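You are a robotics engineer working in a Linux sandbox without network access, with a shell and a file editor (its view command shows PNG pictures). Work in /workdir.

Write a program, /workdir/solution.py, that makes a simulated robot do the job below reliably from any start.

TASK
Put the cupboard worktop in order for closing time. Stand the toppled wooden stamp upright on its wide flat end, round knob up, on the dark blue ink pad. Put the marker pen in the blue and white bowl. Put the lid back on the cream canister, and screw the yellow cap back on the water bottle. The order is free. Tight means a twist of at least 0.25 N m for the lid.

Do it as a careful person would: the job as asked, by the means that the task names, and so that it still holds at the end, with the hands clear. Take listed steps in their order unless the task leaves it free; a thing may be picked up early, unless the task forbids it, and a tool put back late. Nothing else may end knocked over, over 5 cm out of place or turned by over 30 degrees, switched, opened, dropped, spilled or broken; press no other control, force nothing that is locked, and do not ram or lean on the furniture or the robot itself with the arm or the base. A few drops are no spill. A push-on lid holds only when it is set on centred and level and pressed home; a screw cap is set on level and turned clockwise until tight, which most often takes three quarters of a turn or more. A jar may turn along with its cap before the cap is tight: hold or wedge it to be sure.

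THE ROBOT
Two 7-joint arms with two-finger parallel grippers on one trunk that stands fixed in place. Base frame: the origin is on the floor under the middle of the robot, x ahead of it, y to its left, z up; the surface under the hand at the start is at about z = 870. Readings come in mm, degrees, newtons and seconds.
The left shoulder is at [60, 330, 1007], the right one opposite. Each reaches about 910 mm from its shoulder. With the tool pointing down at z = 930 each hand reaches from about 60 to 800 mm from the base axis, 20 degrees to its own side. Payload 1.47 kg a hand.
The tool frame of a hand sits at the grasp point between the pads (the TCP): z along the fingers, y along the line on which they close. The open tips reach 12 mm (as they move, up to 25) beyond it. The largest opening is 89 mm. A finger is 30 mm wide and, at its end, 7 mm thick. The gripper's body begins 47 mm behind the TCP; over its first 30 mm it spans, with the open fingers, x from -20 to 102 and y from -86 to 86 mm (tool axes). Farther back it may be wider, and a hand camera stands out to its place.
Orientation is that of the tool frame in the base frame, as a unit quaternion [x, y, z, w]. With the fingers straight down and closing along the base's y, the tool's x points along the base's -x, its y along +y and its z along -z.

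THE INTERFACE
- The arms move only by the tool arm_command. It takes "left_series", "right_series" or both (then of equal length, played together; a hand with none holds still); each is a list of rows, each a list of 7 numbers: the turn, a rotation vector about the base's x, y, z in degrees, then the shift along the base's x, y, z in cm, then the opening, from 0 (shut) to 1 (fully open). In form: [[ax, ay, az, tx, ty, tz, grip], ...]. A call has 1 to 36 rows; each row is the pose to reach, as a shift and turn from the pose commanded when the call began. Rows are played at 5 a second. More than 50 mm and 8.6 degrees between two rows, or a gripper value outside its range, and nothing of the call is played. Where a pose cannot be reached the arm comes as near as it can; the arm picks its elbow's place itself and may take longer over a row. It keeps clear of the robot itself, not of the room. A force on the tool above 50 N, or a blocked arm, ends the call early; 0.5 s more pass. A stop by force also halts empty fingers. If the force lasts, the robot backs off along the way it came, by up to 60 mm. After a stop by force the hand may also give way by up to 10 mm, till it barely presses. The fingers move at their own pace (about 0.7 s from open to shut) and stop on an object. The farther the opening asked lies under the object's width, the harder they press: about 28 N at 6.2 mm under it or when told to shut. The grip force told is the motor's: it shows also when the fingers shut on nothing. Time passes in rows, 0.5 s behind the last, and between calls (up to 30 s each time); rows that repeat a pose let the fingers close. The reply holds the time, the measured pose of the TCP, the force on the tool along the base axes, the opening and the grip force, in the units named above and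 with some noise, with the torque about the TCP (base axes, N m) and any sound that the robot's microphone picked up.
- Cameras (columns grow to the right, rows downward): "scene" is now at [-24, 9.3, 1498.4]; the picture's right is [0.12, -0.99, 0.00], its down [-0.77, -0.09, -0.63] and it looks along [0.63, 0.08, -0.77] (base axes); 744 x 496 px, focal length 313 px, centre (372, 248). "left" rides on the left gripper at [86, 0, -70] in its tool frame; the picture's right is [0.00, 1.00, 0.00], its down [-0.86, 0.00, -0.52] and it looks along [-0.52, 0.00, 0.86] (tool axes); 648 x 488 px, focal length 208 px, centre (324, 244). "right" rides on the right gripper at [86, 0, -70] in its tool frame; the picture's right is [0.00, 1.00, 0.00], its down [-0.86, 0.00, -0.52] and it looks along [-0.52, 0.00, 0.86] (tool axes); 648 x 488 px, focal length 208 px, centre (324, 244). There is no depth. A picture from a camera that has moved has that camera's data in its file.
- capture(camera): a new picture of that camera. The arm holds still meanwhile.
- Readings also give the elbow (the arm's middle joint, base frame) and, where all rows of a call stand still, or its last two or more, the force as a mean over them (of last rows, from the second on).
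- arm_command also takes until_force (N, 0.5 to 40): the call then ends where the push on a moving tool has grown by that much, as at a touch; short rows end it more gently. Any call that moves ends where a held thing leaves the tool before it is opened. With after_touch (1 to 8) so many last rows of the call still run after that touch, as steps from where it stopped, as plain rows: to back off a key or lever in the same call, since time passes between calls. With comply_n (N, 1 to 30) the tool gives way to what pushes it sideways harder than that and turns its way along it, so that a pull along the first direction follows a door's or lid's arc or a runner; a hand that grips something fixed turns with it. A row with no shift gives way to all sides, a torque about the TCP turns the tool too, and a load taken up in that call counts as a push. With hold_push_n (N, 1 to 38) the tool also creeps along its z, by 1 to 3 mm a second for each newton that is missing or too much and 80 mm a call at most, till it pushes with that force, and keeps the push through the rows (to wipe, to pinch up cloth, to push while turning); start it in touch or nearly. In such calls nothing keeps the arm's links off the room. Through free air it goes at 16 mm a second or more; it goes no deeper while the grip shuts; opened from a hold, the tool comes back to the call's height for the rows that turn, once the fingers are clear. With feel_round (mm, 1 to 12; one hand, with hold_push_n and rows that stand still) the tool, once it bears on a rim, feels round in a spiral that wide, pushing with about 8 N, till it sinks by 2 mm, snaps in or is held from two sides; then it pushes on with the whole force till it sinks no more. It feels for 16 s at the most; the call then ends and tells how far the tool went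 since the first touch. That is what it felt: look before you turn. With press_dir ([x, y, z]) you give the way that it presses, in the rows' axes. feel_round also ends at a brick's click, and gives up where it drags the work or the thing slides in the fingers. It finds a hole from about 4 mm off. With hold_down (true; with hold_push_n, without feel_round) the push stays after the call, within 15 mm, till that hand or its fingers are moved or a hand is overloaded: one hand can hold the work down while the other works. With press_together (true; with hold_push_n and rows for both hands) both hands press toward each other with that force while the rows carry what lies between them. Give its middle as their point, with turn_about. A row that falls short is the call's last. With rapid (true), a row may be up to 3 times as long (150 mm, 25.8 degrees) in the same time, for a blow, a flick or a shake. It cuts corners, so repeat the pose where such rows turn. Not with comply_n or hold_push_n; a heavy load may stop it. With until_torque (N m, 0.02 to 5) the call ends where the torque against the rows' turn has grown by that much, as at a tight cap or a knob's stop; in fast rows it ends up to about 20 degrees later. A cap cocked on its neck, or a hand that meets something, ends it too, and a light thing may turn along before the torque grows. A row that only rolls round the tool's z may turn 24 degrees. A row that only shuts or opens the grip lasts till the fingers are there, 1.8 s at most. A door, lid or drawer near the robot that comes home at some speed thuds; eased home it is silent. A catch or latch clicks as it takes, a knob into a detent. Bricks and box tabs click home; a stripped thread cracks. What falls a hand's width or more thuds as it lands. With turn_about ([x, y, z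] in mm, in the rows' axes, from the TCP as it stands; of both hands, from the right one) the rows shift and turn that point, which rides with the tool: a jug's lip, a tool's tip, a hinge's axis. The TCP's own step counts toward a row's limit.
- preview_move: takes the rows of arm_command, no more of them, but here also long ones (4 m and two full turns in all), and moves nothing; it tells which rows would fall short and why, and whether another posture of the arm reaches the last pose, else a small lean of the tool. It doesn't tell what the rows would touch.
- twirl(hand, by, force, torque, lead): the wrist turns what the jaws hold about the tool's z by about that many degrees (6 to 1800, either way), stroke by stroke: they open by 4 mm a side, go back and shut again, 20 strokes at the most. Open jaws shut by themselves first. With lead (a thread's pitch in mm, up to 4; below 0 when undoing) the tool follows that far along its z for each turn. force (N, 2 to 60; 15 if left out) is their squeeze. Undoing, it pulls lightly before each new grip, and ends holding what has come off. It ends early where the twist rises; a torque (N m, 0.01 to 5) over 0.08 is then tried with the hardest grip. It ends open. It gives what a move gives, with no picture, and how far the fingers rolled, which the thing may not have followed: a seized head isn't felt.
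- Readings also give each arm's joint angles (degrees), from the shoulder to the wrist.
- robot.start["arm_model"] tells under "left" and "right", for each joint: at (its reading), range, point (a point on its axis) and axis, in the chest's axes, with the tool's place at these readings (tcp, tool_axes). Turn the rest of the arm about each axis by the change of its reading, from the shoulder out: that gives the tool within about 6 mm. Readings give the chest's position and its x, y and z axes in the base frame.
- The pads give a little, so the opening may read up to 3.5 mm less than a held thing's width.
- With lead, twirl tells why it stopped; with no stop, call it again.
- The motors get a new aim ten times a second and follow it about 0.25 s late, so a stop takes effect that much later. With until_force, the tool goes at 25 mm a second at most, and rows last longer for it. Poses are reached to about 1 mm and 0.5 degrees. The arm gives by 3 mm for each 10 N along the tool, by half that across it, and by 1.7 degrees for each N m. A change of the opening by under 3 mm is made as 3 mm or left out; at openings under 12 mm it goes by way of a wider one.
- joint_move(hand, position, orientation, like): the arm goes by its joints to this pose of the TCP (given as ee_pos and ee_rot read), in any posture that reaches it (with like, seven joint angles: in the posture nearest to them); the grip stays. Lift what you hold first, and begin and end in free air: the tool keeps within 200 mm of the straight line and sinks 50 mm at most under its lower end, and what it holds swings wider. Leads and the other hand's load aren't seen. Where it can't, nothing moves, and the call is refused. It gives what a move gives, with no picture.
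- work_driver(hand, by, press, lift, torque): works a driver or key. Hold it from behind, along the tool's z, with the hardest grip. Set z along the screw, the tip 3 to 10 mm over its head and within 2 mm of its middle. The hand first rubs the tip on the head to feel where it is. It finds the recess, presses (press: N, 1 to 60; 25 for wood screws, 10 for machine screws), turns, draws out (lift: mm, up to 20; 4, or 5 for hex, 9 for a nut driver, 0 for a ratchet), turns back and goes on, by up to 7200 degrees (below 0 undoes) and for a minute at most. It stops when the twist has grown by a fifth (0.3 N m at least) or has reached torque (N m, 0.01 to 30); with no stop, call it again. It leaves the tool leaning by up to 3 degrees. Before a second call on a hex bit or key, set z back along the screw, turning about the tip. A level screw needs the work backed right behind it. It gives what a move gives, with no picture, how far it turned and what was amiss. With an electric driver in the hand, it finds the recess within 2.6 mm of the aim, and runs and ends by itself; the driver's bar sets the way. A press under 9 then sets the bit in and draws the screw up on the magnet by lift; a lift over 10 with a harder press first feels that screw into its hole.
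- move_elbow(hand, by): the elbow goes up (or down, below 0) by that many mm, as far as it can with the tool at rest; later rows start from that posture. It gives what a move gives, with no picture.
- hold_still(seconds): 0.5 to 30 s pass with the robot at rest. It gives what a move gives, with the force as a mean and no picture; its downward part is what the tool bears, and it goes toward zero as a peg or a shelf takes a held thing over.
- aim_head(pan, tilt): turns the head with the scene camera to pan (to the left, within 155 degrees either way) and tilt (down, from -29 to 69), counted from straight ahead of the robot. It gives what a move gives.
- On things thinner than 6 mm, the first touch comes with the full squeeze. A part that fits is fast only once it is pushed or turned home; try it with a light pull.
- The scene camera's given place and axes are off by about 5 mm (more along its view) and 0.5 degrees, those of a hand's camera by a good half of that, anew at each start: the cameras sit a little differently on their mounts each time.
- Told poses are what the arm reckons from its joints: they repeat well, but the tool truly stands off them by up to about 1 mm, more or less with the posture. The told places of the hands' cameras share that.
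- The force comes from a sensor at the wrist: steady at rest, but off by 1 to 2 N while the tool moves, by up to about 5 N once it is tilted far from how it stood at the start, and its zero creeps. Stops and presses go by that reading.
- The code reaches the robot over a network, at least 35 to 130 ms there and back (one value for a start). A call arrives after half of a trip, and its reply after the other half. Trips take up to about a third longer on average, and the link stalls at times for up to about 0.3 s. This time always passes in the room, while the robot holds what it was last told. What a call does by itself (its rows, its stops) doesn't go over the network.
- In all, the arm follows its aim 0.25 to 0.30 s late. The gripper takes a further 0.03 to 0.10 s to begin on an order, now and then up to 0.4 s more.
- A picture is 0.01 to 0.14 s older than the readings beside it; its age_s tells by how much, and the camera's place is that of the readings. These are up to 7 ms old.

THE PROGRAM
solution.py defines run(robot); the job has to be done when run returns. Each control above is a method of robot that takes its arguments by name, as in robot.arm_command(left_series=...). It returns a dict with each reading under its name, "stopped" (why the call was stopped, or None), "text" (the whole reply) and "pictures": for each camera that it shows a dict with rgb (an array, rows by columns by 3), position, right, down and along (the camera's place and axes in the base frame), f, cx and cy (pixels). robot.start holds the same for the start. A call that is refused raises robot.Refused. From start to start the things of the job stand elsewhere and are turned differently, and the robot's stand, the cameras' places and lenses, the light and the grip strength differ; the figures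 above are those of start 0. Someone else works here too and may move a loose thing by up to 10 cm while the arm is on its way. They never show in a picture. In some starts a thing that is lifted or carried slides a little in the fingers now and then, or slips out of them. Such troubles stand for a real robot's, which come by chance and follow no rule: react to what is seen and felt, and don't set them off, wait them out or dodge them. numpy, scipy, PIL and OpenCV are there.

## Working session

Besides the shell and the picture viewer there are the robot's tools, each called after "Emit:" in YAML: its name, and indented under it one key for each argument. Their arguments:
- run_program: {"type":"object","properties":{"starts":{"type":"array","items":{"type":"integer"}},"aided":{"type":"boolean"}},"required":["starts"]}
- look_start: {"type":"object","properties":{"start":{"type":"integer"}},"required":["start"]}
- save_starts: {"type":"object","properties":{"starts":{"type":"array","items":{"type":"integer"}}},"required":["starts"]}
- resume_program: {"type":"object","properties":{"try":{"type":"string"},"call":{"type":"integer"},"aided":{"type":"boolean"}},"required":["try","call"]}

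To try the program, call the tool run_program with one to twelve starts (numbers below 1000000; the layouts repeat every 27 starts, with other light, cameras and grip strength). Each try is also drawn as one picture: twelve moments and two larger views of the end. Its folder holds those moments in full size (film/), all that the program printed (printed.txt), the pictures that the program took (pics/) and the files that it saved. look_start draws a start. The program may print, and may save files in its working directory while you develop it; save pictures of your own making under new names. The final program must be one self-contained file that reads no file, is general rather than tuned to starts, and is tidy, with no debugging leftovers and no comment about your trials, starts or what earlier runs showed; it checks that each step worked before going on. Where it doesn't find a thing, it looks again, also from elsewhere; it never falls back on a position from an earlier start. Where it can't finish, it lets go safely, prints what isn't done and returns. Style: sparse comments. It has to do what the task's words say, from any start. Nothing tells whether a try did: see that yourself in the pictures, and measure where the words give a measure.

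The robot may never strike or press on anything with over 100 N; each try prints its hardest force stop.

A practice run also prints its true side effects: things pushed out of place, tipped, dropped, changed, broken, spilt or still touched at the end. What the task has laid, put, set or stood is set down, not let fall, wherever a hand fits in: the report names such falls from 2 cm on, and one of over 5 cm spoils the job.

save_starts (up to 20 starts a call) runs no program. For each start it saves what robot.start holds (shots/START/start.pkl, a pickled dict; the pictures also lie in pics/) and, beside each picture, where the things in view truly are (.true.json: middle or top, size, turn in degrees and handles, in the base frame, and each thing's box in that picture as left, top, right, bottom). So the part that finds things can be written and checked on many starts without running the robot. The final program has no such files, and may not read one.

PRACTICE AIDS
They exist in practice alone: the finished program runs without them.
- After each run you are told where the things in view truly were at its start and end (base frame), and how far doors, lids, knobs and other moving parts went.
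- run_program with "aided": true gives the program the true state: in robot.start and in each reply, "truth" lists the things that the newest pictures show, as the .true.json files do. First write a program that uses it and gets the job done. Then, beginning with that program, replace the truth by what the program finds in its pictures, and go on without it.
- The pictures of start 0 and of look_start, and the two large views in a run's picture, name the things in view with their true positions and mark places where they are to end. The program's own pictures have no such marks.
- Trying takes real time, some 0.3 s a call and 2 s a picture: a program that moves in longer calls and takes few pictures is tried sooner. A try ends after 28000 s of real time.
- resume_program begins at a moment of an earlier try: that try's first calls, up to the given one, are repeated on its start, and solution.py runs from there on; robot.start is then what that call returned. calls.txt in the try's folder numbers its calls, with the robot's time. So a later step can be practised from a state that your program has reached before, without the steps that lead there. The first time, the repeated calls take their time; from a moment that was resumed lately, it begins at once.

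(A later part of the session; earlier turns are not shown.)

```bash
cd /workdir && sed -n 920,1370p solution.py
```

```text
    return Task([(abs(k[0]) / 7 + abs(k[1] - 112) / 3, k) for k in product((0, -7, 7), (112, 104, 118))],
                route, SPAN, BOTTLE_WAIST, ("bottle",))


def topping(at, load, rim, aside, level):
    """Brings a cap or a lid over its vessel, to the side at first so that the camera sees past it."""
    def route(yaw):
        R = pointing_down(yaw) @ level
        seat = Pose(at[HOMES[load.name]].p + EZ * rim - R @ load.grasp.p, R)
        view = seat.shifted(EZ * 42 - aside * heading(bearing(R[:, 0])))
        return [view, seat.shifted(EZ * 12), seat.shifted(-EZ * 16)]
    return carrying(load, [(0, yaw) for yaw in ROUND], route, 15, (HOMES[load.name],))


def capping(at, load):
    return topping(at, load, BOTTLE_H, 25, np.eye(3))


def lidding(at, load):
    return topping(at, load, CANISTER_H, 60, spin(np.degrees(np.cross(load.grasp.R[:, 2], -EZ))))


def taking(touch, grasp, keys, opening, width):
    """Comes at a thing along the fingers; `grasp` gives the pose and the cost for each key."""
    def route(key):
        pose = grasp(*key)[0]
        return [backed(pose, 68), pose]
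    options = [(grasp(*key)[1], key) for key in keys]
    return Task([option for option in options if np.isfinite(option[0])], route, opening, width, touch)


def shallowness(bite):
    return np.inf if bite < 3 else 0.6 * max(10 - bite, 0) ** 2


def taking_pen(at):
    def grasp(along, pitch, roll, flip):
        pen = at["pen"]
        R = pen.R @ spin(EX * roll) @ spin(EY * pitch) @ pointing_down(flip)
        pose, bite = pinch(pen(EX * along), R, (36, 2 * PEN_R), pen.p[2] - PEN_R + 2)
        return pose, abs(along) / 5 + abs(pitch) / 4 + abs(roll) + shallowness(bite + 1.5)
    return taking(["pen"], grasp, product((0, -22, 22, -44, 44), (0, -15, 15, -30, 30), (0, -7, 7), (0, 180)), 36, 17)


def pen_rest(slope):
    """Where the middle of a sloping pen lies lowest in the bowl: its distance off the axis and its height."""
    line = np.linspace(PEN_R - PEN_HALF, PEN_HALF - PEN_R, 40)[:, None] * spin(EY * -slope)[:, 0]
    spots = lattice(np.arange(0, 34.0), [0], np.arange(45, 85.0))
    clear = solid_distance(("shell", BOWL_INSIDE), spots[:, None] + line).min(1) > PEN_R
    return min(spots[clear], key=lambda spot: spot[2] + 0.1 * spot[0])


def dropping_off_pen(at, load):
    slopes = {30: 0, 20: 3, 8: 40}
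    rests = {slope: pen_rest(slope) for slope in slopes}
    unrolled = spin(EX * np.degrees(np.arctan2(-load.grasp.R[2, 1], -load.grasp.R[2, 2])))
    tool = Pose(np.zeros(3), unrolled) @ load.grasp.inverse()

    def route(key):
        way, slope, end, roll = key
        frame = Pose(at["bowl"].p, spin(EZ * way))
        pen = frame @ Pose(rests[slope] + EZ * 3, spin(EY * -slope) @ spin(EX * roll) @ spin(EZ * end))
        release = pen @ tool
        return [release.shifted(EZ * 62), release, backed(release, 45).shifted(EZ * 15)]
    keys = product(ROUND, rests, (0, 180), (0, -20, 20, -40, 40))
    keys = [key for key in keys if route(key)[1](CAMERA)[2] > TOP + BOWL_H + 32]
    return carrying(load, [(slopes[k[1]] + abs(k[3]) / 6, k) for k in keys], route, 17)


def taking_knob(at):
    """A hold on the stamp's knob; if it lies, the fingers lean toward the foot, so as to end up above the top."""
    stamp = at["stamp"]

    def from_above(tilt, yaw):
        R = pointing_down(yaw) @ spin(EY * tilt)
        return Pose(stamp(KNOB) - R[:, 2] * (tip_depth(31) - 14), R), tilt / 3

    def across(tilt, roll, flip):
        R = spin(EZ * bearing(stamp.R[:, 2])) @ spin(EX * roll) @ spin(EY * tilt) @ pointing_down(flip)
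        pose, bite = pinch(stamp(KNOB - EZ * 2), R, (48, 31), stamp(KNOB)[2] - 13)
        return pose, 6 + abs(tilt - 35) / 3 + abs(roll) / 3 + shallowness(bite)
    if stamp.lean < 30:
        return taking(["stamp"], from_above, product((0, 25), ROUND), 48, 31)
    return taking(["stamp"], across, product((10, 18, 26, 34, 42, 50), (0, -8, 8), (0, 180)), 48, 31)


def taking_foot(at):
    """A hold on both ends of the lying stamp's foot, with the fingertips short of its sole."""
    stamp = at["stamp"]

    def grasp(tilt, clearance, flip):
        frame = Pose(stamp.p, spin(EZ * bearing(stamp.R[:, 2])))
        R = spin(EY * tilt) @ pointing_down(flip)
        sine, cosine = np.sin(np.radians(tilt)), np.cos(np.radians(tilt))
        tips = np.array([3 + 15 * cosine, 0, clearance - 16 + 15 * sine])
        bite = 16 - tips[2] - (tips[0] - 11) * sine / cosine
        return frame @ Pose(tips - R[:, 2] * tip_depth(62), R), abs(tilt - 35) / 3 + shallowness(bite) + propping
    propping = 2 * abs(stamp.lean - 90)
    level = stamp.lean > 60 and abs(stamp.R[2, 0]) < 0.12
    keys = product((14, 20, 26, 33, 40, 47), (4, 10, 15.5), (0, 180)) if level else ()
    return taking(["stamp", "foot"], grasp, keys, 77, 62)


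def standing_stamp(at, load):
    def route(yaw):
        release = at["pad"] @ Pose(EZ * PAD_H, spin(EZ * yaw)) @ load.grasp.inverse()
        return [release.shifted(EZ * 40), release, backed(release, 60)]
    options = [(8 * abs(np.sin(np.radians(yaw))), yaw) for yaw in range(0, 360, 10)]
    return carrying(load, options, route, 17, ("pad",))


def seizing(at, name, point, depths, width, yaws):
    """A hold at any tilt round a point of a thing, with the fingertips at one of these depths under it."""
    middle = at[name](point)

    def grasp(yaw, tilt, roll, depth, flip):
        R = spin(EZ * (bearing(at[name].R[:, 2]) + yaw)) @ spin(EX * roll) @ spin(EY * tilt) @ pointing_down(flip)
        pose, bite = pinch(middle, R, (width + 15, width), middle[2] - depth)
        return pose, abs(tilt) / 5 + abs(roll) + abs(point[0]) + shallowness(bite + 1)
    keys = product(yaws, range(-45, 46, 15), (0, -10, 10), depths, (0, 180))
    return taking([name, "foot"] if name == "stamp" and point[2] < 18 else [name], grasp, keys, width + 15, width)


def any_holds(name, pose):
    """All the holds that may get a thing out of a corner."""
    if name == "pen":
        return [taking_pen]
    yaws = ROUND[:12] if pose.lean < 30 else range(-45, 46, 15)
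    holds = [{"cap": (EZ * 8, [6], 2 * CAP_R, yaws), "lid": (EZ * 38, [10], 20.5, yaws),
              "stamp": (KNOB - EZ * 2, [13, 6], 31, yaws)}[name]]
    if name == "stamp" and abs(pose.R[2, 1]) > 0.9:
        holds += [((0, 0, 10), [12, 3], 62, [0]), *(((x, 0, 9), [12, 3], 18, [90]) for x in (-25, 25))]
    return [partial(seizing, name=name, point=p, depths=d, width=w, yaws=y) for p, d, w, y in holds]


def laying_out(at, load, spots):
    """Sets a thing down the way it lay, at the clearest of some spots; the stamp with its knob toward the robot."""
    lay, middle = load.source, cover(load.name)[:, :3].mean(0)

    def route(key):
        spot, yaw = key
        R = spin(EZ * yaw) @ lay.R
        release = Pose(at_height(spots[spot] - R @ middle, lay.p[2]), R) @ load.grasp.inverse()
        return [release.shifted(EZ * 55), release.shifted(EZ * 10), backed(release, 60)]

    def awkward(yaw):
        return abs(wrap(bearing(lay.R[:, 2]) + yaw - 180)) / 4 if lay.lean > 30 else 0
    room = Room({name: pose for name, pose in at.items() if name != load.name})
    clear = room.gap(spots[:, None] + [EZ * 5, EZ * 60], 0).min(1)
    costs = np.maximum(130 - clear, 0) / 2 + [apart(spot, (450, 0)) / 15 + apart(spot, lay.p) / 30 for spot in spots]
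    keys = product(np.argsort(costs)[:12], ROUND[::2])
    return carrying(load, [(costs[spot] + awkward(yaw), (spot, yaw)) for spot, yaw in keys], route, 17)


# ---------------------------------------------------------------- moving and looking

WORKTOP = (190, 880, -520, 460)
SPHERE = np.vstack([lathe([(0.7, -0.7), (1, 0), (0.7, 0.7)], 8), EZ, -EZ])
FINDING_ORDER = ("canister", "bowl", "lid", "pad", "roll", "spray", "cap", "bottle", "stamp", "pen")


def around(p, reach):
    return p[0] - reach, p[0] + reach, p[1] - reach, p[1] + reach


def differs(name, a, b, by):
    points = np.vstack([cue.points for cue in KINDS[name].cues if cue.sign > 0])
    if KINDS[name].symmetry != 360:
        points = points[:1] * 0
    return np.linalg.norm(a(points) - b(points), axis=1).max() > by


class Worker:
    """The robot, and what it knows of the worktop."""

    def __init__(self, robot):
        self.robot, self.state = robot, dict(robot.start)
        chest = Pose(np.array(self.state["chest position"]), np.array(self.state["chest axes"]).T)
        self.arms = {hand: Arm(self.state["arm_model"][hand], chest) for hand in HANDS}
        self.mounts = {camera: np.zeros(6) for camera in ("scene", *HANDS)}
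        self.seats = {hand: self.tool(hand).inverse()(self.state["pictures"][hand]["position"]) for hand in HANDS}
        self.aims = {hand: self.tool(hand) for hand in HANDS}
        self.grips = dict.fromkeys(HANDS, SPAN)
        self.at, self.loads, self.spots = {}, {}, None
        self.placed, self.parked, self.sightings = set(), set(), dict.fromkeys(HANDS, 0.25)
        self.wall, self.sounds, self.bottle_lift, self.cap_upturned, self.setbacks = np.inf, "", 0.0, False, 0

    def call(self, control, **arguments):
        try:
            reply = getattr(self.robot, control)(**arguments)
        except self.robot.Refused as refusal:
            raise Trouble(f"{control} was refused: {refusal}")
        self.state.update(reply)
        self.sounds += reply.get("heard", "") + " "
        return reply

    def tool(self, hand):
        return Pose(np.array(self.state[hand + "_ee_pos"], float),
                    Rotation.from_quat(self.state[hand + "_ee_rot"]).as_matrix())

    def joints(self, hand):
        return np.array(self.state[hand + "_joint angles"], float)

    def opening(self, hand):
        return self.state[hand + "_opening"]

    def held(self, hand):
        return self.tool(hand) @ self.loads[hand].grasp

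    def play(self, hand, steps, **guards):
        grip = float(np.clip(self.grips[hand] / SPAN, 0, 1))
        rows = [[*map(float, turn), *map(float, shift / 10), grip] for turn, shift in steps]
        reply = self.call("arm_command", **{hand + "_series": rows}, **guards)
        aim = Pose(self.aims[hand].p + steps[-1][1], spin(steps[-1][0]) @ self.aims[hand].R)
        short = any("out of reach" in key for key in reply) or not aim.near(self.tool(hand), 8, 3)
        lost = short or reply["stopped"] or "hold_push_n" in guards
        self.aims[hand] = self.tool(hand) if lost else aim
        self.check_load(hand)
        return reply

    def stand(self, hand, rows, **guards):
        return self.play(hand, [(0 * EZ, 0 * EZ)] * rows, **guards)

    def move(self, hand, goal, pace=40.0, feel=None):
        """Moves the tool straight to a pose, `pace` mm a row; with `feel` (N), tells whether a touch ended it."""
        self.parked.discard(hand)
        for _ in range(3):
            shift, turn = goal.p - self.aims[hand].p, turn_between(self.aims[hand].R, goal.R)
            size = max(np.linalg.norm(shift) / pace, np.linalg.norm(turn) / min(8, pace / 2))
            if size < 0.01:
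                return False
            count = int(size) + 1
            steps = [(turn * t, shift * t) for t in np.minimum(np.arange(1, count + 2) / count, 1)[:36]]
            stopped = self.play(hand, steps, **({"until_force": feel} if feel else {}))["stopped"]
            if stopped and not feel:
                raise Trouble(f"the {hand} hand was stopped: {stopped}")
            if stopped or (count <= 36 and goal.near(self.tool(hand), 8, 3)):
                return bool(stopped)
        raise Trouble(f"the {hand} hand fell short of its goal")

    def settle(self, hand, goal):
        for _ in range(3):
            if goal.near(self.tool(hand), 0.8, 0.6):
                break
            self.aims[hand] = self.tool(hand)
            self.move(hand, goal, 15)

    def spread(self, hand, opening):
        self.grips[hand] = opening
        self.stand(hand, 2)

    def check_load(self, hand):
        load = self.loads.get(hand)
        if load and self.opening(hand) < load.width / 2:
            del self.loads[hand]
            raise Trouble(f"the {load.name} slipped out of the fingers")

    def room(self, hand, skip=(), other=None):
        other = self.joints(OTHER[hand]) if other is None else other
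        things = {name: pose for name, pose in self.at.items() if name not in skip}
        if "stamp" in things:
            things["foot"] = things["stamp"]
        balls = self.arms[OTHER[hand]].balls(other, SPAN)
        balls[:4, 3] += 50  # The controller keeps this far from the other upper arm.
        return Room(things, self.wall, balls)

    def plan(self, hand, task):
        # After setbacks the choice is varied, as the same way might fail in the same way.
        whims = np.random.default_rng(self.setbacks).uniform(0, 10 * min(self.setbacks, 3), len(task.options))
        task = task._replace(options=[(cost + whim, key) for (cost, key), whim in zip(task.options, whims)])
        return plan(hand, self.arms[hand], self.room(hand), task, self.joints(hand), self.opening(hand))

    def set_out(self, way, opening):
        """Follows a plan up to the pose over its route; False if the controller knows no such way."""
        hand, (out, raised, entry, _) = way.hand, way.lead
        pace = 28 if hand in self.loads else 42
        for pose in (out, raised):
            if np.linalg.norm(pose.p - self.tool(hand).p) > 8:
                self.move(hand, pose, pace)
        if hand not in self.loads:
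            self.grips[hand] = opening
        if way.posture is None:
            self.move(hand, entry, pace)
            return True
        try:
            stopped = self.call("joint_move", hand=hand, position=entry.p.tolist(), like=way.posture.tolist(),
                                orientation=Rotation.from_matrix(entry.R).as_quat().tolist())["stopped"]
        except Trouble:
            return False
        self.parked.discard(hand)
        self.aims[hand] = self.tool(hand) if stopped else entry
        self.stand(hand, 1)
        if stopped:
            raise Trouble(f"the {hand} arm was stopped: {stopped}")
        return True

    def go(self, hand, task):
        """Goes to the start of one of the task's routes and returns that route, or None if there is no way."""
        for _ in range(3):
            way = self.plan(hand, task)
            if way is None:
                break
            if self.set_out(way, task.opening):
                self.move(hand, way.lead[-1], 28)
                return task.route(way.key)
            task = without(task, way.key)
        return None

    def lift(self, hand, by):
        tool = self.aims[hand] = self.tool(hand)
        self.move(hand, aloft(self.arms[hand], tool, min(tool.p[2] + by, HIGH + 60)), 8, feel=12)

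    def park(self, hand):
        for _ in range(6):
            load = self.loads.get(hand)
            if hand in self.parked or (not load and self.go(hand, parking(hand))):
                break
            if self.go(hand, drawing_back(hand, self.tool(hand).R, load)):
                if not load:
                    self.go(hand, parking(hand))
                break
            self.lift(hand, 50)
        else:
            raise Trouble(f"the {hand} arm has no free way back")
        self.parked.add(hand)

    def view(self, camera, picture, target=None):
        """A picture without what the arms cover; given a target, without what they cover of that thing."""
        if camera in HANDS:
            picture = {**picture, "position": self.tool(camera)(self.seats[camera])}
        view, parts, depth = View(camera, picture, self.mounts[camera]), [], np.inf
        if target:
            depth = np.linalg.norm(self.at[target](KINDS[target].outlines[0].points.mean(0)) - view.told.p)
        for hand in HANDS:
            if hand == camera:
                parts += [self.tool(hand)(part) for part in gripper_parts(self.opening(hand))]
            else:
                balls = self.arms[hand].balls(self.joints(hand), self.opening(hand))
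                parts += [b[:3] + b[3] * SPHERE for b in balls if np.linalg.norm(b[:3] - view.told.p) < depth]
        if camera in HANDS and self.sightings[camera] < 0.5 and self.opening(camera) > SPAN - 0.6:
            self.calibrate(camera, view)
        return view.hiding(parts)

    def calibrate(self, hand, view):
        """Finds how a hand's camera sits on its mount from the clearest sight of the open fingers so far."""
        before = view.mount.copy()
        quality = fit({"fingers": self.tool(hand)}, [view], [0] * 6, None, [hand], (12, 6, 3, 1.5))[1]["fingers"]
        if quality > self.sightings[hand]:
            self.sightings[hand] = quality
        else:
            view.mount[:] = before

    def look(self, camera, target=None):
        return self.view(camera, self.call("capture", camera=camera)["pictures"][camera], target)

    def past_loads(self, view):
        return view.hiding([self.held(hand)(np.vstack([o.points for o in KINDS[load.name].outlines]))
                            for hand, load in self.loads.items() if load.name != "bottle"])

    def fitted(self, name, pose, views):
        """A thing's pose as fitted to the pictures, and the share of its outline that bears it out."""
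        poses, quality = fit({name: pose}, views)
        if name == "stamp" and abs(pose.R[2, 1]) > 0.85 and "pad" in self.at:
            for _ in range(2):
                rest = propped(poses[name], self.at["pad"])
                if not rest.near(poses[name], 1, 1):
                    poses, quality = fit({name: rest}, views, (30, 30, 0.5, 5, 5, 30), STANDING.shifted(rest(KNOB)))
        return poses[name], quality[name]

    def find(self, name, views, area=WORKTOP, least=0.5):
        others = Room({n: pose for n, pose in self.at.items() if n != name and not self.together(n, name)})
        poses = search(name, views, area, TOP, others)
        if name in ("stamp", "cap", "pen") and "pad" in self.at:
            parts = [EZ * 15, KINDS[name].cues[0].points.mean(0)]
            poses += [pose for pose in search(name, views, around(self.at["pad"].p, 80), TOP + PAD_H, others)
                      if over_pad(pose(parts), self.at["pad"]).any()]
        if name == "lid" and name in self.placed:
            poses += search(name, views, area, TOP + LID_SEAT, others)
        best, most = None, 0.0
        for pose in poses:
            pose, quality = self.fitted(name, pose, views)
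            value = score(name, pose, views)[0]
            if value > least and value * (0.5 + quality) > most:
                best, most = pose, value * (0.5 + quality)
        return best

    def together(self, a, b):
        return any({a, b} == {name, HOMES[name]} for name in self.placed - {"stamp"})

    def loose(self):
        """The things that can be looked for; of two that are put together, one leads."""
        led = {"cap": "cap", "lid": "canister", "pen": "pen"}
        skip = [led.get(name) for name in self.placed] + [load.name for load in self.loads.values()]
        return [name for name in FINDING_ORDER if name not in skip]

    def note(self, name, pose):
        for other in self.at:
            if self.together(name, other):
                self.at[other] = self.at[other].shifted((pose.p - self.at[name].p) * [1, 1, 0])
        self.at[name] = pose

    def survey(self, views, names=None):
        """Finds things anew, and returns those that these views do not show."""
        missing = []
        for name in names or self.loose():
            pose = self.find(name, views)
            if pose:
                self.note(name, pose)
            else:
                missing.append(name)
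        backs = {"bowl": BOWL_R, "spray": 40, "lid": LID_R, "bottle": BOTTLE_R, "canister": CANISTER_R}
        self.wall = max([self.at[n].p[0] + size for n, size in backs.items() if n in self.at] + [740])
        return missing

    def refresh(self, views):
        """Follows up things that have left their places, and tells whether there were any."""
        changed = False
        for name in [name for name in self.loose() if name in self.at]:
            pose = self.at[name]
            value, seen = score(name, pose, views)
            if seen and value < 0.6 and fit({name: pose}, views, (2, 2, 0, 0, 0, 2), reaches=(3,))[1][name] < 0.5:
                found = self.find(name, views, around(pose.p, 140), max(0.55, value + 0.22))
                if found and differs(name, pose, found, 12):
                    self.note(name, found)
                    changed = True
        return changed

    def locate(self, name, views, least=0.3):
        """Measures where a thing is from close by."""
        def rated(guess):
            pose, quality = self.fitted(name, guess, views)
            value, seen = score(name, pose, views)
            return quality * (0.6 + (value if seen else 0.25)), pose
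        best = rated(self.at[name])
        elsewhere = best[0] < least + 0.1 and self.find(name, views, around(self.at[name].p, 140), 0.4)
        if elsewhere:
            best = max(best, rated(elsewhere), key=lambda item: item[0])
        if best[0] < least:
            raise Trouble(f"the {name} is not where it was")
        self.at[name] = best[1]

    def measure_load(self, hand, view):
        """Measures how the held thing sits between the pads: as it was taken, or else after sliding there."""
        load, tool = self.loads[hand], self.tool(hand)
        pads = backed(tool, 10 - tip_depth(load.width))
        turn = {"cap": 0.0, "lid": 1.0}.get(load.name, 0.5)
        for give, least in ((1, 0.4), (4, 0.25)):
            slack = (give, 1, 0.7 * give, 2 * turn, 3 * turn * give, 2 * turn)
            poses, quality = fit({load.name: tool @ load.grasp}, [view], slack, pads, reaches=(3 * give, 4, 3, 1.5))
            if quality[load.name] > least:
                self.loads[hand] = load._replace(grasp=tool.inverse() @ poses[load.name])
```

```bash
cd /workdir && sed -n 1370,1816p solution.py
```

```text
                self.loads[hand] = load._replace(grasp=tool.inverse() @ poses[load.name])
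                return
        raise Trouble(f"the {load.name} does not sit in the fingers as it should")

    def look_down(self, spots):
        """Pictures from over each spot and over its mirror image."""
        views = []
        for hand in HANDS:
            for x, y in spots:
                if self.go(hand, looking_down((x, y * SIDE[hand]))):
                    views.append(self.look(hand))
            self.park(hand)
        return views

    def overview(self):
        for hand in HANDS:
            self.park(hand)
        return [self.look(camera) for camera in self.mounts]

    def take_stock(self, first=False):
        """Looks over the whole worktop, and again from other places while something is missing."""
        views = self.overview()
        if first:
            self.survey(views)
        views += self.look_down([(450, 150)])
        if first:
            self.survey(views)
            marks = {n: self.at[n] for n in ("canister", "lid", "pad", "cap", "bottle") if n in self.at}
            fit(marks, views, cameras=["scene"], reaches=(14, 8, 4, 3))
        missing = self.survey(views)
        for spots in ([(545, 170), (330, 110)], [(545, 360), (340, 330)]):
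            if set(missing) - {"roll"}:
                views = self.look_down(spots)
                missing = self.survey(views, missing) if views else missing
        if self.spots is None and self.at:
            # The worktop's edges are not known, but what lies between two things on it is on it too.
            pairs = combinations_with_replacement([at_height(pose.p, TOP) for pose in self.at.values()], 2)
            self.spots = np.mean(list(pairs), 1)

    def get_ready(self):
        self.survey([self.view(*item) for item in self.robot.start["pictures"].items()])
        self.call("aim_head", pan=0, tilt=48)
        self.take_stock(first=True)


# ---------------------------------------------------------------- the jobs

class Tidier(Worker):
    def approach(self, hand, name, make_task, choose=None):
        """Goes to the start of a route aimed at a thing, watching for changes; returns the route as seen from there."""
        for _ in range(5):
            task = make_task()
            way = choose() if choose else self.plan(hand, task)
            if way is None:
                raise Trouble(f"no free way to the {name}")
            if not self.set_out(way, task.opening):
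                self.park(hand)
                continue
            views = [self.past_loads(self.look(camera)) for camera in (hand, "scene")]
            if self.refresh(views):
                continue
            planned = self.at[name]
            self.move(hand, way.lead[-1], 24)
            view = self.look(hand, name)
            if hand in self.loads:
                self.measure_load(hand, view)
            if any(load.name == name for load in self.loads.values()):
                pose, quality = self.fitted(name, planned, [self.past_loads(view)])
                trust = 0.0 if quality < 0.2 else 0.4 if apart(pose.p, planned.p) < 4 else 1.0
                self.at[name] = planned.shifted(trust * (pose.p - planned.p))
            else:
                self.locate(name, [self.past_loads(view)])
            task = make_task()
            route = task.route(way.key)
            gap, reach = extremes(self.arms[hand], self.room(hand), task, [route])
            if gap[0] > 0 and reach[0] < 647 and not differs(name, planned, self.at[name], 12):
                return route
        raise Trouble(f"the hand could not be set over the {name}")

    def confirm(self, hand, name, tolerance):
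        """Makes sure that a thing has not moved while the hand came down to it."""
        expected = self.at[name]
        self.locate(name, [self.past_loads(self.look(hand, name))], 0.24)
        if apart(expected.p, self.at[name].p) > tolerance:
            raise Trouble(f"the {name} has moved")

    def close_on(self, hand, name, route, width):
        (before, grasp), opening = route[:2], self.grips[hand]
        self.move(hand, before, 15)
        blocked = self.move(hand, grasp, 4, feel=4) and np.linalg.norm(self.tool(hand).p - grasp.p) > 4
        if not blocked:
            self.settle(hand, grasp)
            self.spread(hand, 0)
        if blocked or abs(self.opening(hand) - width) > max(4, width / 8):
            self.spread(hand, opening)
            self.move(hand, before, 10)
            raise Trouble(f"the fingers did not get round the {name}")
        self.loads[hand] = Load(name, self.tool(hand).inverse() @ self.at[name], self.opening(hand), self.at[name])

    def let_go(self, hand, slack):
        self.at[self.loads[hand].name] = self.held(hand)
        self.spread(hand, min(self.loads.pop(hand).width + slack, SPAN))

    def best_pick(self, hand, name, grasping, placing):
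        """A plan to take a thing in such a way that it can then be put in its place."""
        task, best = grasping(self.at), None
        for _ in range(8):
            pick = self.plan(hand, task)
            if pick is None or (best and pick.cost > best.cost - 20):
                break
            load = Load(name, task.route(pick.key)[-1].inverse() @ self.at[name], task.width, self.at[name])
            place = plan(hand, self.arms[hand], self.room(hand, [name]), placing(self.at, load), pick.final, load.width)
            if place:
                best = cheapest([best, pick._replace(cost=pick.cost + place.cost)])
            task = without(task, pick.key)
        return best

    def take(self, name, graspings, placing, hands=HANDS):
        picks = [(self.best_pick(hand, name, grasping, placing), grasping) for hand in hands for grasping in graspings]
        pick, grasping = min(picks, key=lambda item: item[0].cost if item[0] else np.inf)
        if pick is None:
            raise NoWay(f"neither hand can bring the {name} to its place")
        hand, ready = pick.hand, [pick]
        route = self.approach(hand, name, lambda: grasping(self.at),
                              lambda: ready.pop() if ready else self.best_pick(hand, name, grasping, placing))
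        self.close_on(hand, name, route, grasping(self.at).width)
        del self.at[name]
        self.move(hand, self.tool(hand).shifted(EZ * 35), 10)
        self.measure_load(hand, self.look(hand))
        return hand

    def bring(self, hand, placing, target):
        return self.approach(hand, target, lambda: placing(self.at, self.loads[hand]))

    def bottle_shifts(self, hand):
        """Shifts that leave room to turn the cap with this hand, the least first."""
        bottle, room = self.at["bottle"], Room(self.at)
        turns = np.array([pointing_down(yaw) for yaw in ROUND])
        for draw, swerve in [(0, 0), *product((35, 70, 110, 160, 210, 260, 310), (0, -15, 15, -35, 35, -70, 70))]:
            shift = draw * heading(bearing(self.arms[hand].points[0] - bottle.p) + swerve)
            path = np.linspace(bottle.p, bottle.p + shift, 12)
            lifts = [lift for lift in (4, 22, 66) if room.gap(path + EZ * (lift + 40), 43, ["bottle"]).min() > 0
                     and room.gap(path[:, None] + lathe([(BOTTLE_R, lift)], 12), 2, ["bottle"]).min() > 0]
            landing = room.gap(path[-1] + lathe([(BOTTLE_R, 5), (0, 5)], 12), 8, ["bottle"]).min()
            sweep = hand_gap(room, Task([], None, 46, 46, ("bottle",)), np.tile(path[-1] + EZ * 230, (24, 1)), turns)
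            if sweep.min() > 0 and not draw:
                yield shift
            elif sweep.min() > 0 and lifts and landing > 0 and WORKTOP[0] + 70 < path[-1, 0] and abs(path[-1, 1]) < 330:
                yield shift + EZ * lifts[0]

    def choose_capping(self):
        """Which hand caps, from where the other holds the bottle, how it shifts it, and whether it goes first."""
        options, cap = [], Load("cap", Pose(EZ * CAP_GRASP, DOWN), 2 * CAP_R)
        trials = [(np.linalg.norm(s[:2]) / 3 + s[2] / 2 + 20 * s.any(), hand, s)
                  for hand in HANDS for s in self.bottle_shifts(hand)]
        for effort, hand, shift in sorted(trials, key=lambda trial: trial[0]):
            if options and min(option[0] for option in options) < 60 + effort:
                break
            for way in np.arange(0, 141, 20) * SIDE[hand]:
                hold = self.plan(OTHER[hand], holding_bottle(self.at, way, shift))
                if hold is None:
                    continue
                arm, room = self.arms[hand], self.room(hand, other=hold.final)
                room.things["bottle"] = self.at["bottle"].shifted(shift * [1, 1, 0])
                top = plan(hand, arm, room, capping(room.things, cap))
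                first = top and plan(hand, arm, room, taking_cap(self.at), self.joints(hand))
                pick = first or (top and self.plan(hand, taking_cap(self.at)))
                if pick:
                    cost = hold.cost + top.cost + pick.cost + effort + (0 if first else 45)
                    options.append((cost, hand, way, shift, bool(first)))
        if not options:
            raise NoWay("the hands cannot get at the cap and the bottle together")
        return min(options, key=lambda option: option[0])[1:]

    def shift_bottle(self, hand, shift):
        if np.linalg.norm(shift[:2]) > 5:
            start = self.tool(hand)
            up, across, down = (start.shifted(step) for step in hop(shift))
            self.move(hand, up, 6)
            self.move(hand, across, 8)
            self.move(hand, down.shifted(-EZ * 3), 3, feel=3)
            self.note("bottle", self.at["bottle"].shifted(shift * [1, 1, 0]))

    def hold_bottle(self, hand, way, shift):
        route = self.approach(hand, "bottle", lambda: holding_bottle(self.at, way, shift))
        self.move(hand, route[0], 15)
        if self.move(hand, route[1], 5, feel=4):
            raise Trouble("the fingers met something over the bottle")
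        self.confirm(hand, "bottle", 6)
        self.close_on(hand, "bottle", route[1:], BOTTLE_WAIST)
        self.bottle_lift = shift[2]
        self.shift_bottle(hand, shift)

    def release_bottle(self, hand):
        self.shift_bottle(hand, at_height(self.loads[hand].source.p - self.held(hand).p, self.bottle_lift))
        self.let_go(hand, SPAN)
        self.at["bottle"] = self.at["bottle"].upright(TOP)
        self.move(hand, backed(self.tool(hand), 10).shifted(EZ * 130), 12)

    def lower(self, hand, over):
        """Lowers the load by way of a pose till it touches, and returns the height of its foot over the worktop."""
        if not self.move(hand, over, 5, feel=5):
            self.settle(hand, over)
            if not self.move(hand, over.shifted(-EZ * 40), 2, feel=4):
                raise Trouble(f"nothing was felt under the {self.loads[hand].name}")
        return self.height(hand)

    def height(self, hand):
        return self.held(hand).p[2] - TOP

    def twirl(self, hand, **arguments):
        reply = self.call("twirl", hand=hand, **arguments)
        self.aims[hand] = self.tool(hand)
        return reply["stopped"] or "", reply.get("fingers rolled", 0.0)

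    def cap_is_over_neck(self, hand):
        """Tells by the cap's height as seen, since a push may slide it up between the pads."""
        poses, quality = fit({"cap": self.held(hand)}, [self.look(hand)], (0.5, 0.5, 6, 0, 0, 0), reaches=(8, 4, 3, 2))
        if quality["cap"] > 0.3:
            self.loads[hand] = self.loads[hand]._replace(grasp=self.tool(hand).inverse() @ poses["cap"])
        return CAP_SEAT - 3 < self.height(hand) < BOTTLE_H - 4

    def set_cap_on(self, hand):
        self.lower(hand, self.bring(hand, capping, "bottle")[1])
        for width in (4, 6):
            if self.cap_is_over_neck(hand):
                return
            self.stand(hand, 10, hold_push_n=8, feel_round=width)
            self.stand(hand, 5, hold_push_n=2)
        if not self.cap_is_over_neck(hand):
            raise Trouble("the cap does not go over the neck")

    def screw_cap(self, hand):
        load = self.loads.pop(hand)
        if load.grasp.p[2] < CAP_GRASP - 2:
            # Pads that reach below the cap would clamp the neck's ring.
            self.spread(hand, 44)
            self.move(hand, self.tool(hand).shifted(EZ * (CAP_GRASP - load.grasp.p[2])), 4)
            load = load._replace(grasp=Pose(at_height(load.grasp.p, CAP_GRASP), load.grasp.R))
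        stopped, rolled = self.twirl(hand, by=900, force=15, torque=0.35, lead=3)
        # A cap that is cocked on the thread jams long before it is down.
        if "torque asked for" in stopped and rolled > 150:
            self.at["cap"] = self.at["bottle"].shifted(EZ * CAP_SEAT)
            self.placed.add("cap")
        else:
            self.twirl(hand, by=-900, force=25, lead=-3)
            self.spread(hand, 0)
            if self.opening(hand) > load.width - 4:
                self.loads[hand] = load
        if hand not in self.loads:
            self.spread(hand, 46)
            self.lift(hand, 35)
        if "cap" not in self.placed:
            raise Trouble("the cap did not screw down tight")

    def cap_is_hollow(self, hand):
        """Whether the held cap shows a dark inside within its rim."""
        view, top = self.look(hand), self.held(hand)(EZ * CAP_H)
        beyond = np.array([heading(bearing(top - view.told.p) + angle) for angle in range(-60, 61, 15)])
        inside, rim = (2 - sample(view.layers["black"], view.pixels(top + r * beyond)).mean() for r in (7.5, 13))
        return inside < 0.5 * rim

    def turn_cap_over(self):
        """Tips the cap onto its edge, and from there on to its open side."""
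        way = cheapest(self.plan(hand, tipping_cap(self.at)) for hand in HANDS)
        if way is None:
            raise NoWay("there is no room to turn the cap over")
        _, lying, raised, halfway, tipped = self.approach(way.hand, "cap", lambda: tipping_cap(self.at))
        place, self.cap_upturned = self.at["cap"], False
        for grasp in (lying, lying.shifted(EZ * (CAP_R - CAP_H / 2))):
            self.close_on(way.hand, "cap", [raised, grasp], 2 * CAP_R)
            for pose in (raised, halfway, tipped):
                self.move(way.hand, pose, 10)
            self.let_go(way.hand, 12)
            self.at["cap"] = place
            self.move(way.hand, halfway, 16)
        self.take_stock()

    def cap_bottle(self):
        if self.cap_upturned:
            self.turn_cap_over()
        hand, way, shift, hold_first = self.choose_capping()
        holder = OTHER[hand]
        if hold_first:
            self.hold_bottle(holder, way, shift)
        self.take("cap", [taking_cap], capping, [hand])
        self.cap_upturned = self.setbacks > 0 and self.cap_is_hollow(hand)
        if self.cap_upturned:
            raise Trouble("the cap is upside down")
        if not hold_first:
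            self.park(hand)
            self.hold_bottle(holder, way, shift)
        self.set_cap_on(hand)
        self.screw_cap(hand)
        self.park(hand)
        self.release_bottle(holder)

    def press_lid(self, hand):
        """Presses on the knob with shut fingers, and returns the lid's height under the push."""
        reach = LID_H + tip_depth(0)
        touch = Pose(self.at["lid"].p + EZ * reach, pointing_down(bearing(-self.tool(hand).R[:, 0])))
        self.spread(hand, 0)
        self.move(hand, touch.shifted(EZ * 14), 10)
        if not self.move(hand, touch.shifted(-EZ * 8), 2, feel=4):
            raise Trouble("the lid's knob was not felt")
        self.stand(hand, 12, hold_push_n=22)
        height = self.tool(hand).p[2] - reach - TOP
        self.move(hand, touch.shifted(EZ * 40), 8)
        return height

    def lid_canister(self):
        hand = self.take("lid", [taking_lid], lidding)
        self.sounds = ""
        if self.lower(hand, self.bring(hand, lidding, "canister")[1]) > LID_SEAT + 8:
            self.stand(hand, 10, hold_push_n=10, feel_round=6)
            self.stand(hand, 5, hold_push_n=2)
        if self.height(hand) > LID_SEAT + 8:
            raise Trouble("the lid does not go over the rim")
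        self.let_go(hand, 20)
        self.at["lid"] = self.at["lid"].upright(TOP + LID_SEAT)
        self.move(hand, self.tool(hand).shifted(EZ * 55), 12)
        self.locate("lid", [self.look(hand, "lid")])
        if apart(self.at["lid"].p, self.at["canister"].p) > 8:
            raise Trouble("the lid is not on the canister")
        height = self.press_lid(hand)
        if self.sounds.rfind("snap") <= self.sounds.rfind("pop") and height > LID_SEAT + 1.5:
            raise Trouble("the lid did not snap home")
        self.placed.add("lid")

    def pen_shows(self, hand):
        """Whether the pen's black ends show in the bowl."""
        view = self.look(hand)
        hollow = lattice(np.arange(-64, 65, 2), np.arange(-64, 65, 2), [BOWL_H - 8])
        hollow = view.pixels(self.at["bowl"](hollow[np.hypot(*hollow.T[:2]) < 64]))
        return np.sum(sample(view.layers["dark"] * view.free, hollow) > 0.8) > 20

    def put_pen_away(self):
        hand = self.take("pen", [taking_pen], dropping_off_pen)
        over, release, away = self.bring(hand, dropping_off_pen, "bowl")
        self.move(hand, over, 15)
        if self.move(hand, release, 3, feel=3) and self.tool(hand).p[2] > release.p[2] + 12:
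            raise Trouble("the pen met something over the bowl")
        self.confirm(hand, "bowl", 14)
        self.let_go(hand, 17)
        self.move(hand, away, 10)
        if not self.pen_shows(hand):
            self.lift(hand, 80)
            self.spread(hand, SPAN)
            if not self.pen_shows(hand):
                del self.at["pen"]
                raise Trouble("the pen is not in the bowl")
        self.placed.add("pen")

    def stamp_stands(self):
        foot = "stamp" in self.at and self.at["pad"].inverse() @ self.at["stamp"]
        return foot and foot.lean < 12 and np.hypot(*foot.p[:2]) < 18

    def stand_stamp(self):
        if not self.stamp_stands():
            hand = self.take("stamp", [taking_knob, taking_foot], standing_stamp)
            over, release, _ = self.bring(hand, standing_stamp, "pad")
            self.move(hand, over, 15)
            if self.lower(hand, release.shifted(EZ * 10)) > PAD_H + 14:
                raise Trouble("the stamp met something over the pad")
            self.let_go(hand, 17)
            self.move(hand, backed(self.tool(hand), 60), 8)
            self.park(hand)
            del self.at["stamp"]
            self.take_stock()
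            if not self.stamp_stands():
                raise Trouble("the stamp does not stand on the pad")
        self.placed.add("stamp")

    def put_down(self, hand):
        route = self.go(hand, laying_out(self.at, self.loads[hand], self.spots))
        if route is None:
            raise Trouble(f"there is no place to set the {self.loads[hand].name} down")
        self.lower(hand, route[1])
        self.let_go(hand, 17)
        self.move(hand, backed(self.tool(hand), 60), 10)

    def finish(self, name):
        job = {"cap": self.cap_bottle, "lid": self.lid_canister, "pen": self.put_pen_away, "stamp": self.stand_stamp}
        try:
            job[name]()
        except NoWay:
            if self.loads:
                raise
            print(f"The {name} is laid out in a clear place first.")
            self.put_down(self.take(name, any_holds(name, self.at[name]), partial(laying_out, spots=self.spots)))
            self.take_stock()
            job[name]()
        self.refresh(self.overview())

    def recover(self):
        """Frees both hands, sets down what is still held and takes stock anew."""
        for hand in sorted(HANDS, key=lambda h: abs(self.tool(h).R[2, 2]), reverse=True):
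            if hand in self.loads and self.loads[hand].name == "bottle":
                self.release_bottle(hand)
            elif hand in self.loads and hand not in self.parked:
                self.lift(hand, 40)
            self.park(hand)
        for hand in list(self.loads):
            self.refresh([self.past_loads(view) for view in self.overview()])
            self.put_down(hand)
        self.take_stock()

    def give_up(self, hand):
        """Sets down whatever the hand holds on what is below it, and draws the hand back."""
        if hand in self.loads and self.move(hand, self.tool(hand).shifted(-EZ * (self.height(hand) + 20)), 5, feel=4):
            self.let_go(hand, 28)
            self.lift(hand, 130)
        self.park(hand)

    def attempt(self, step, *arguments):
        try:
            step(*arguments)
        except Trouble as trouble:
            print(f"Trouble: {trouble}.")
            self.setbacks += 1
            return False
        return True

    def regroup(self):
        if not any(self.attempt(self.recover) for _ in range(3)):
            for hand in HANDS:
                self.attempt(self.give_up, hand)
            return self.attempt(self.recover)
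        return True

    def tidy(self):
        if not (self.attempt(self.get_ready) or self.regroup()):
            return
        for name in [name for repeats in (2, 2, 1) for name in HOMES for _ in range(repeats)]:
            if name not in self.placed and name in self.at and HOMES[name] in self.at:
                if not (self.attempt(self.finish, name) or self.regroup()):
                    return
            if "stamp" in self.placed and not self.stamp_stands():
                self.placed.remove("stamp")


def run(robot):
    tidier = Tidier(robot)
    tidier.tidy()
    for name, wanted in WANTED.items():
        if name not in tidier.placed:
            print(f"Not done: the {name} is not {wanted}.")
```

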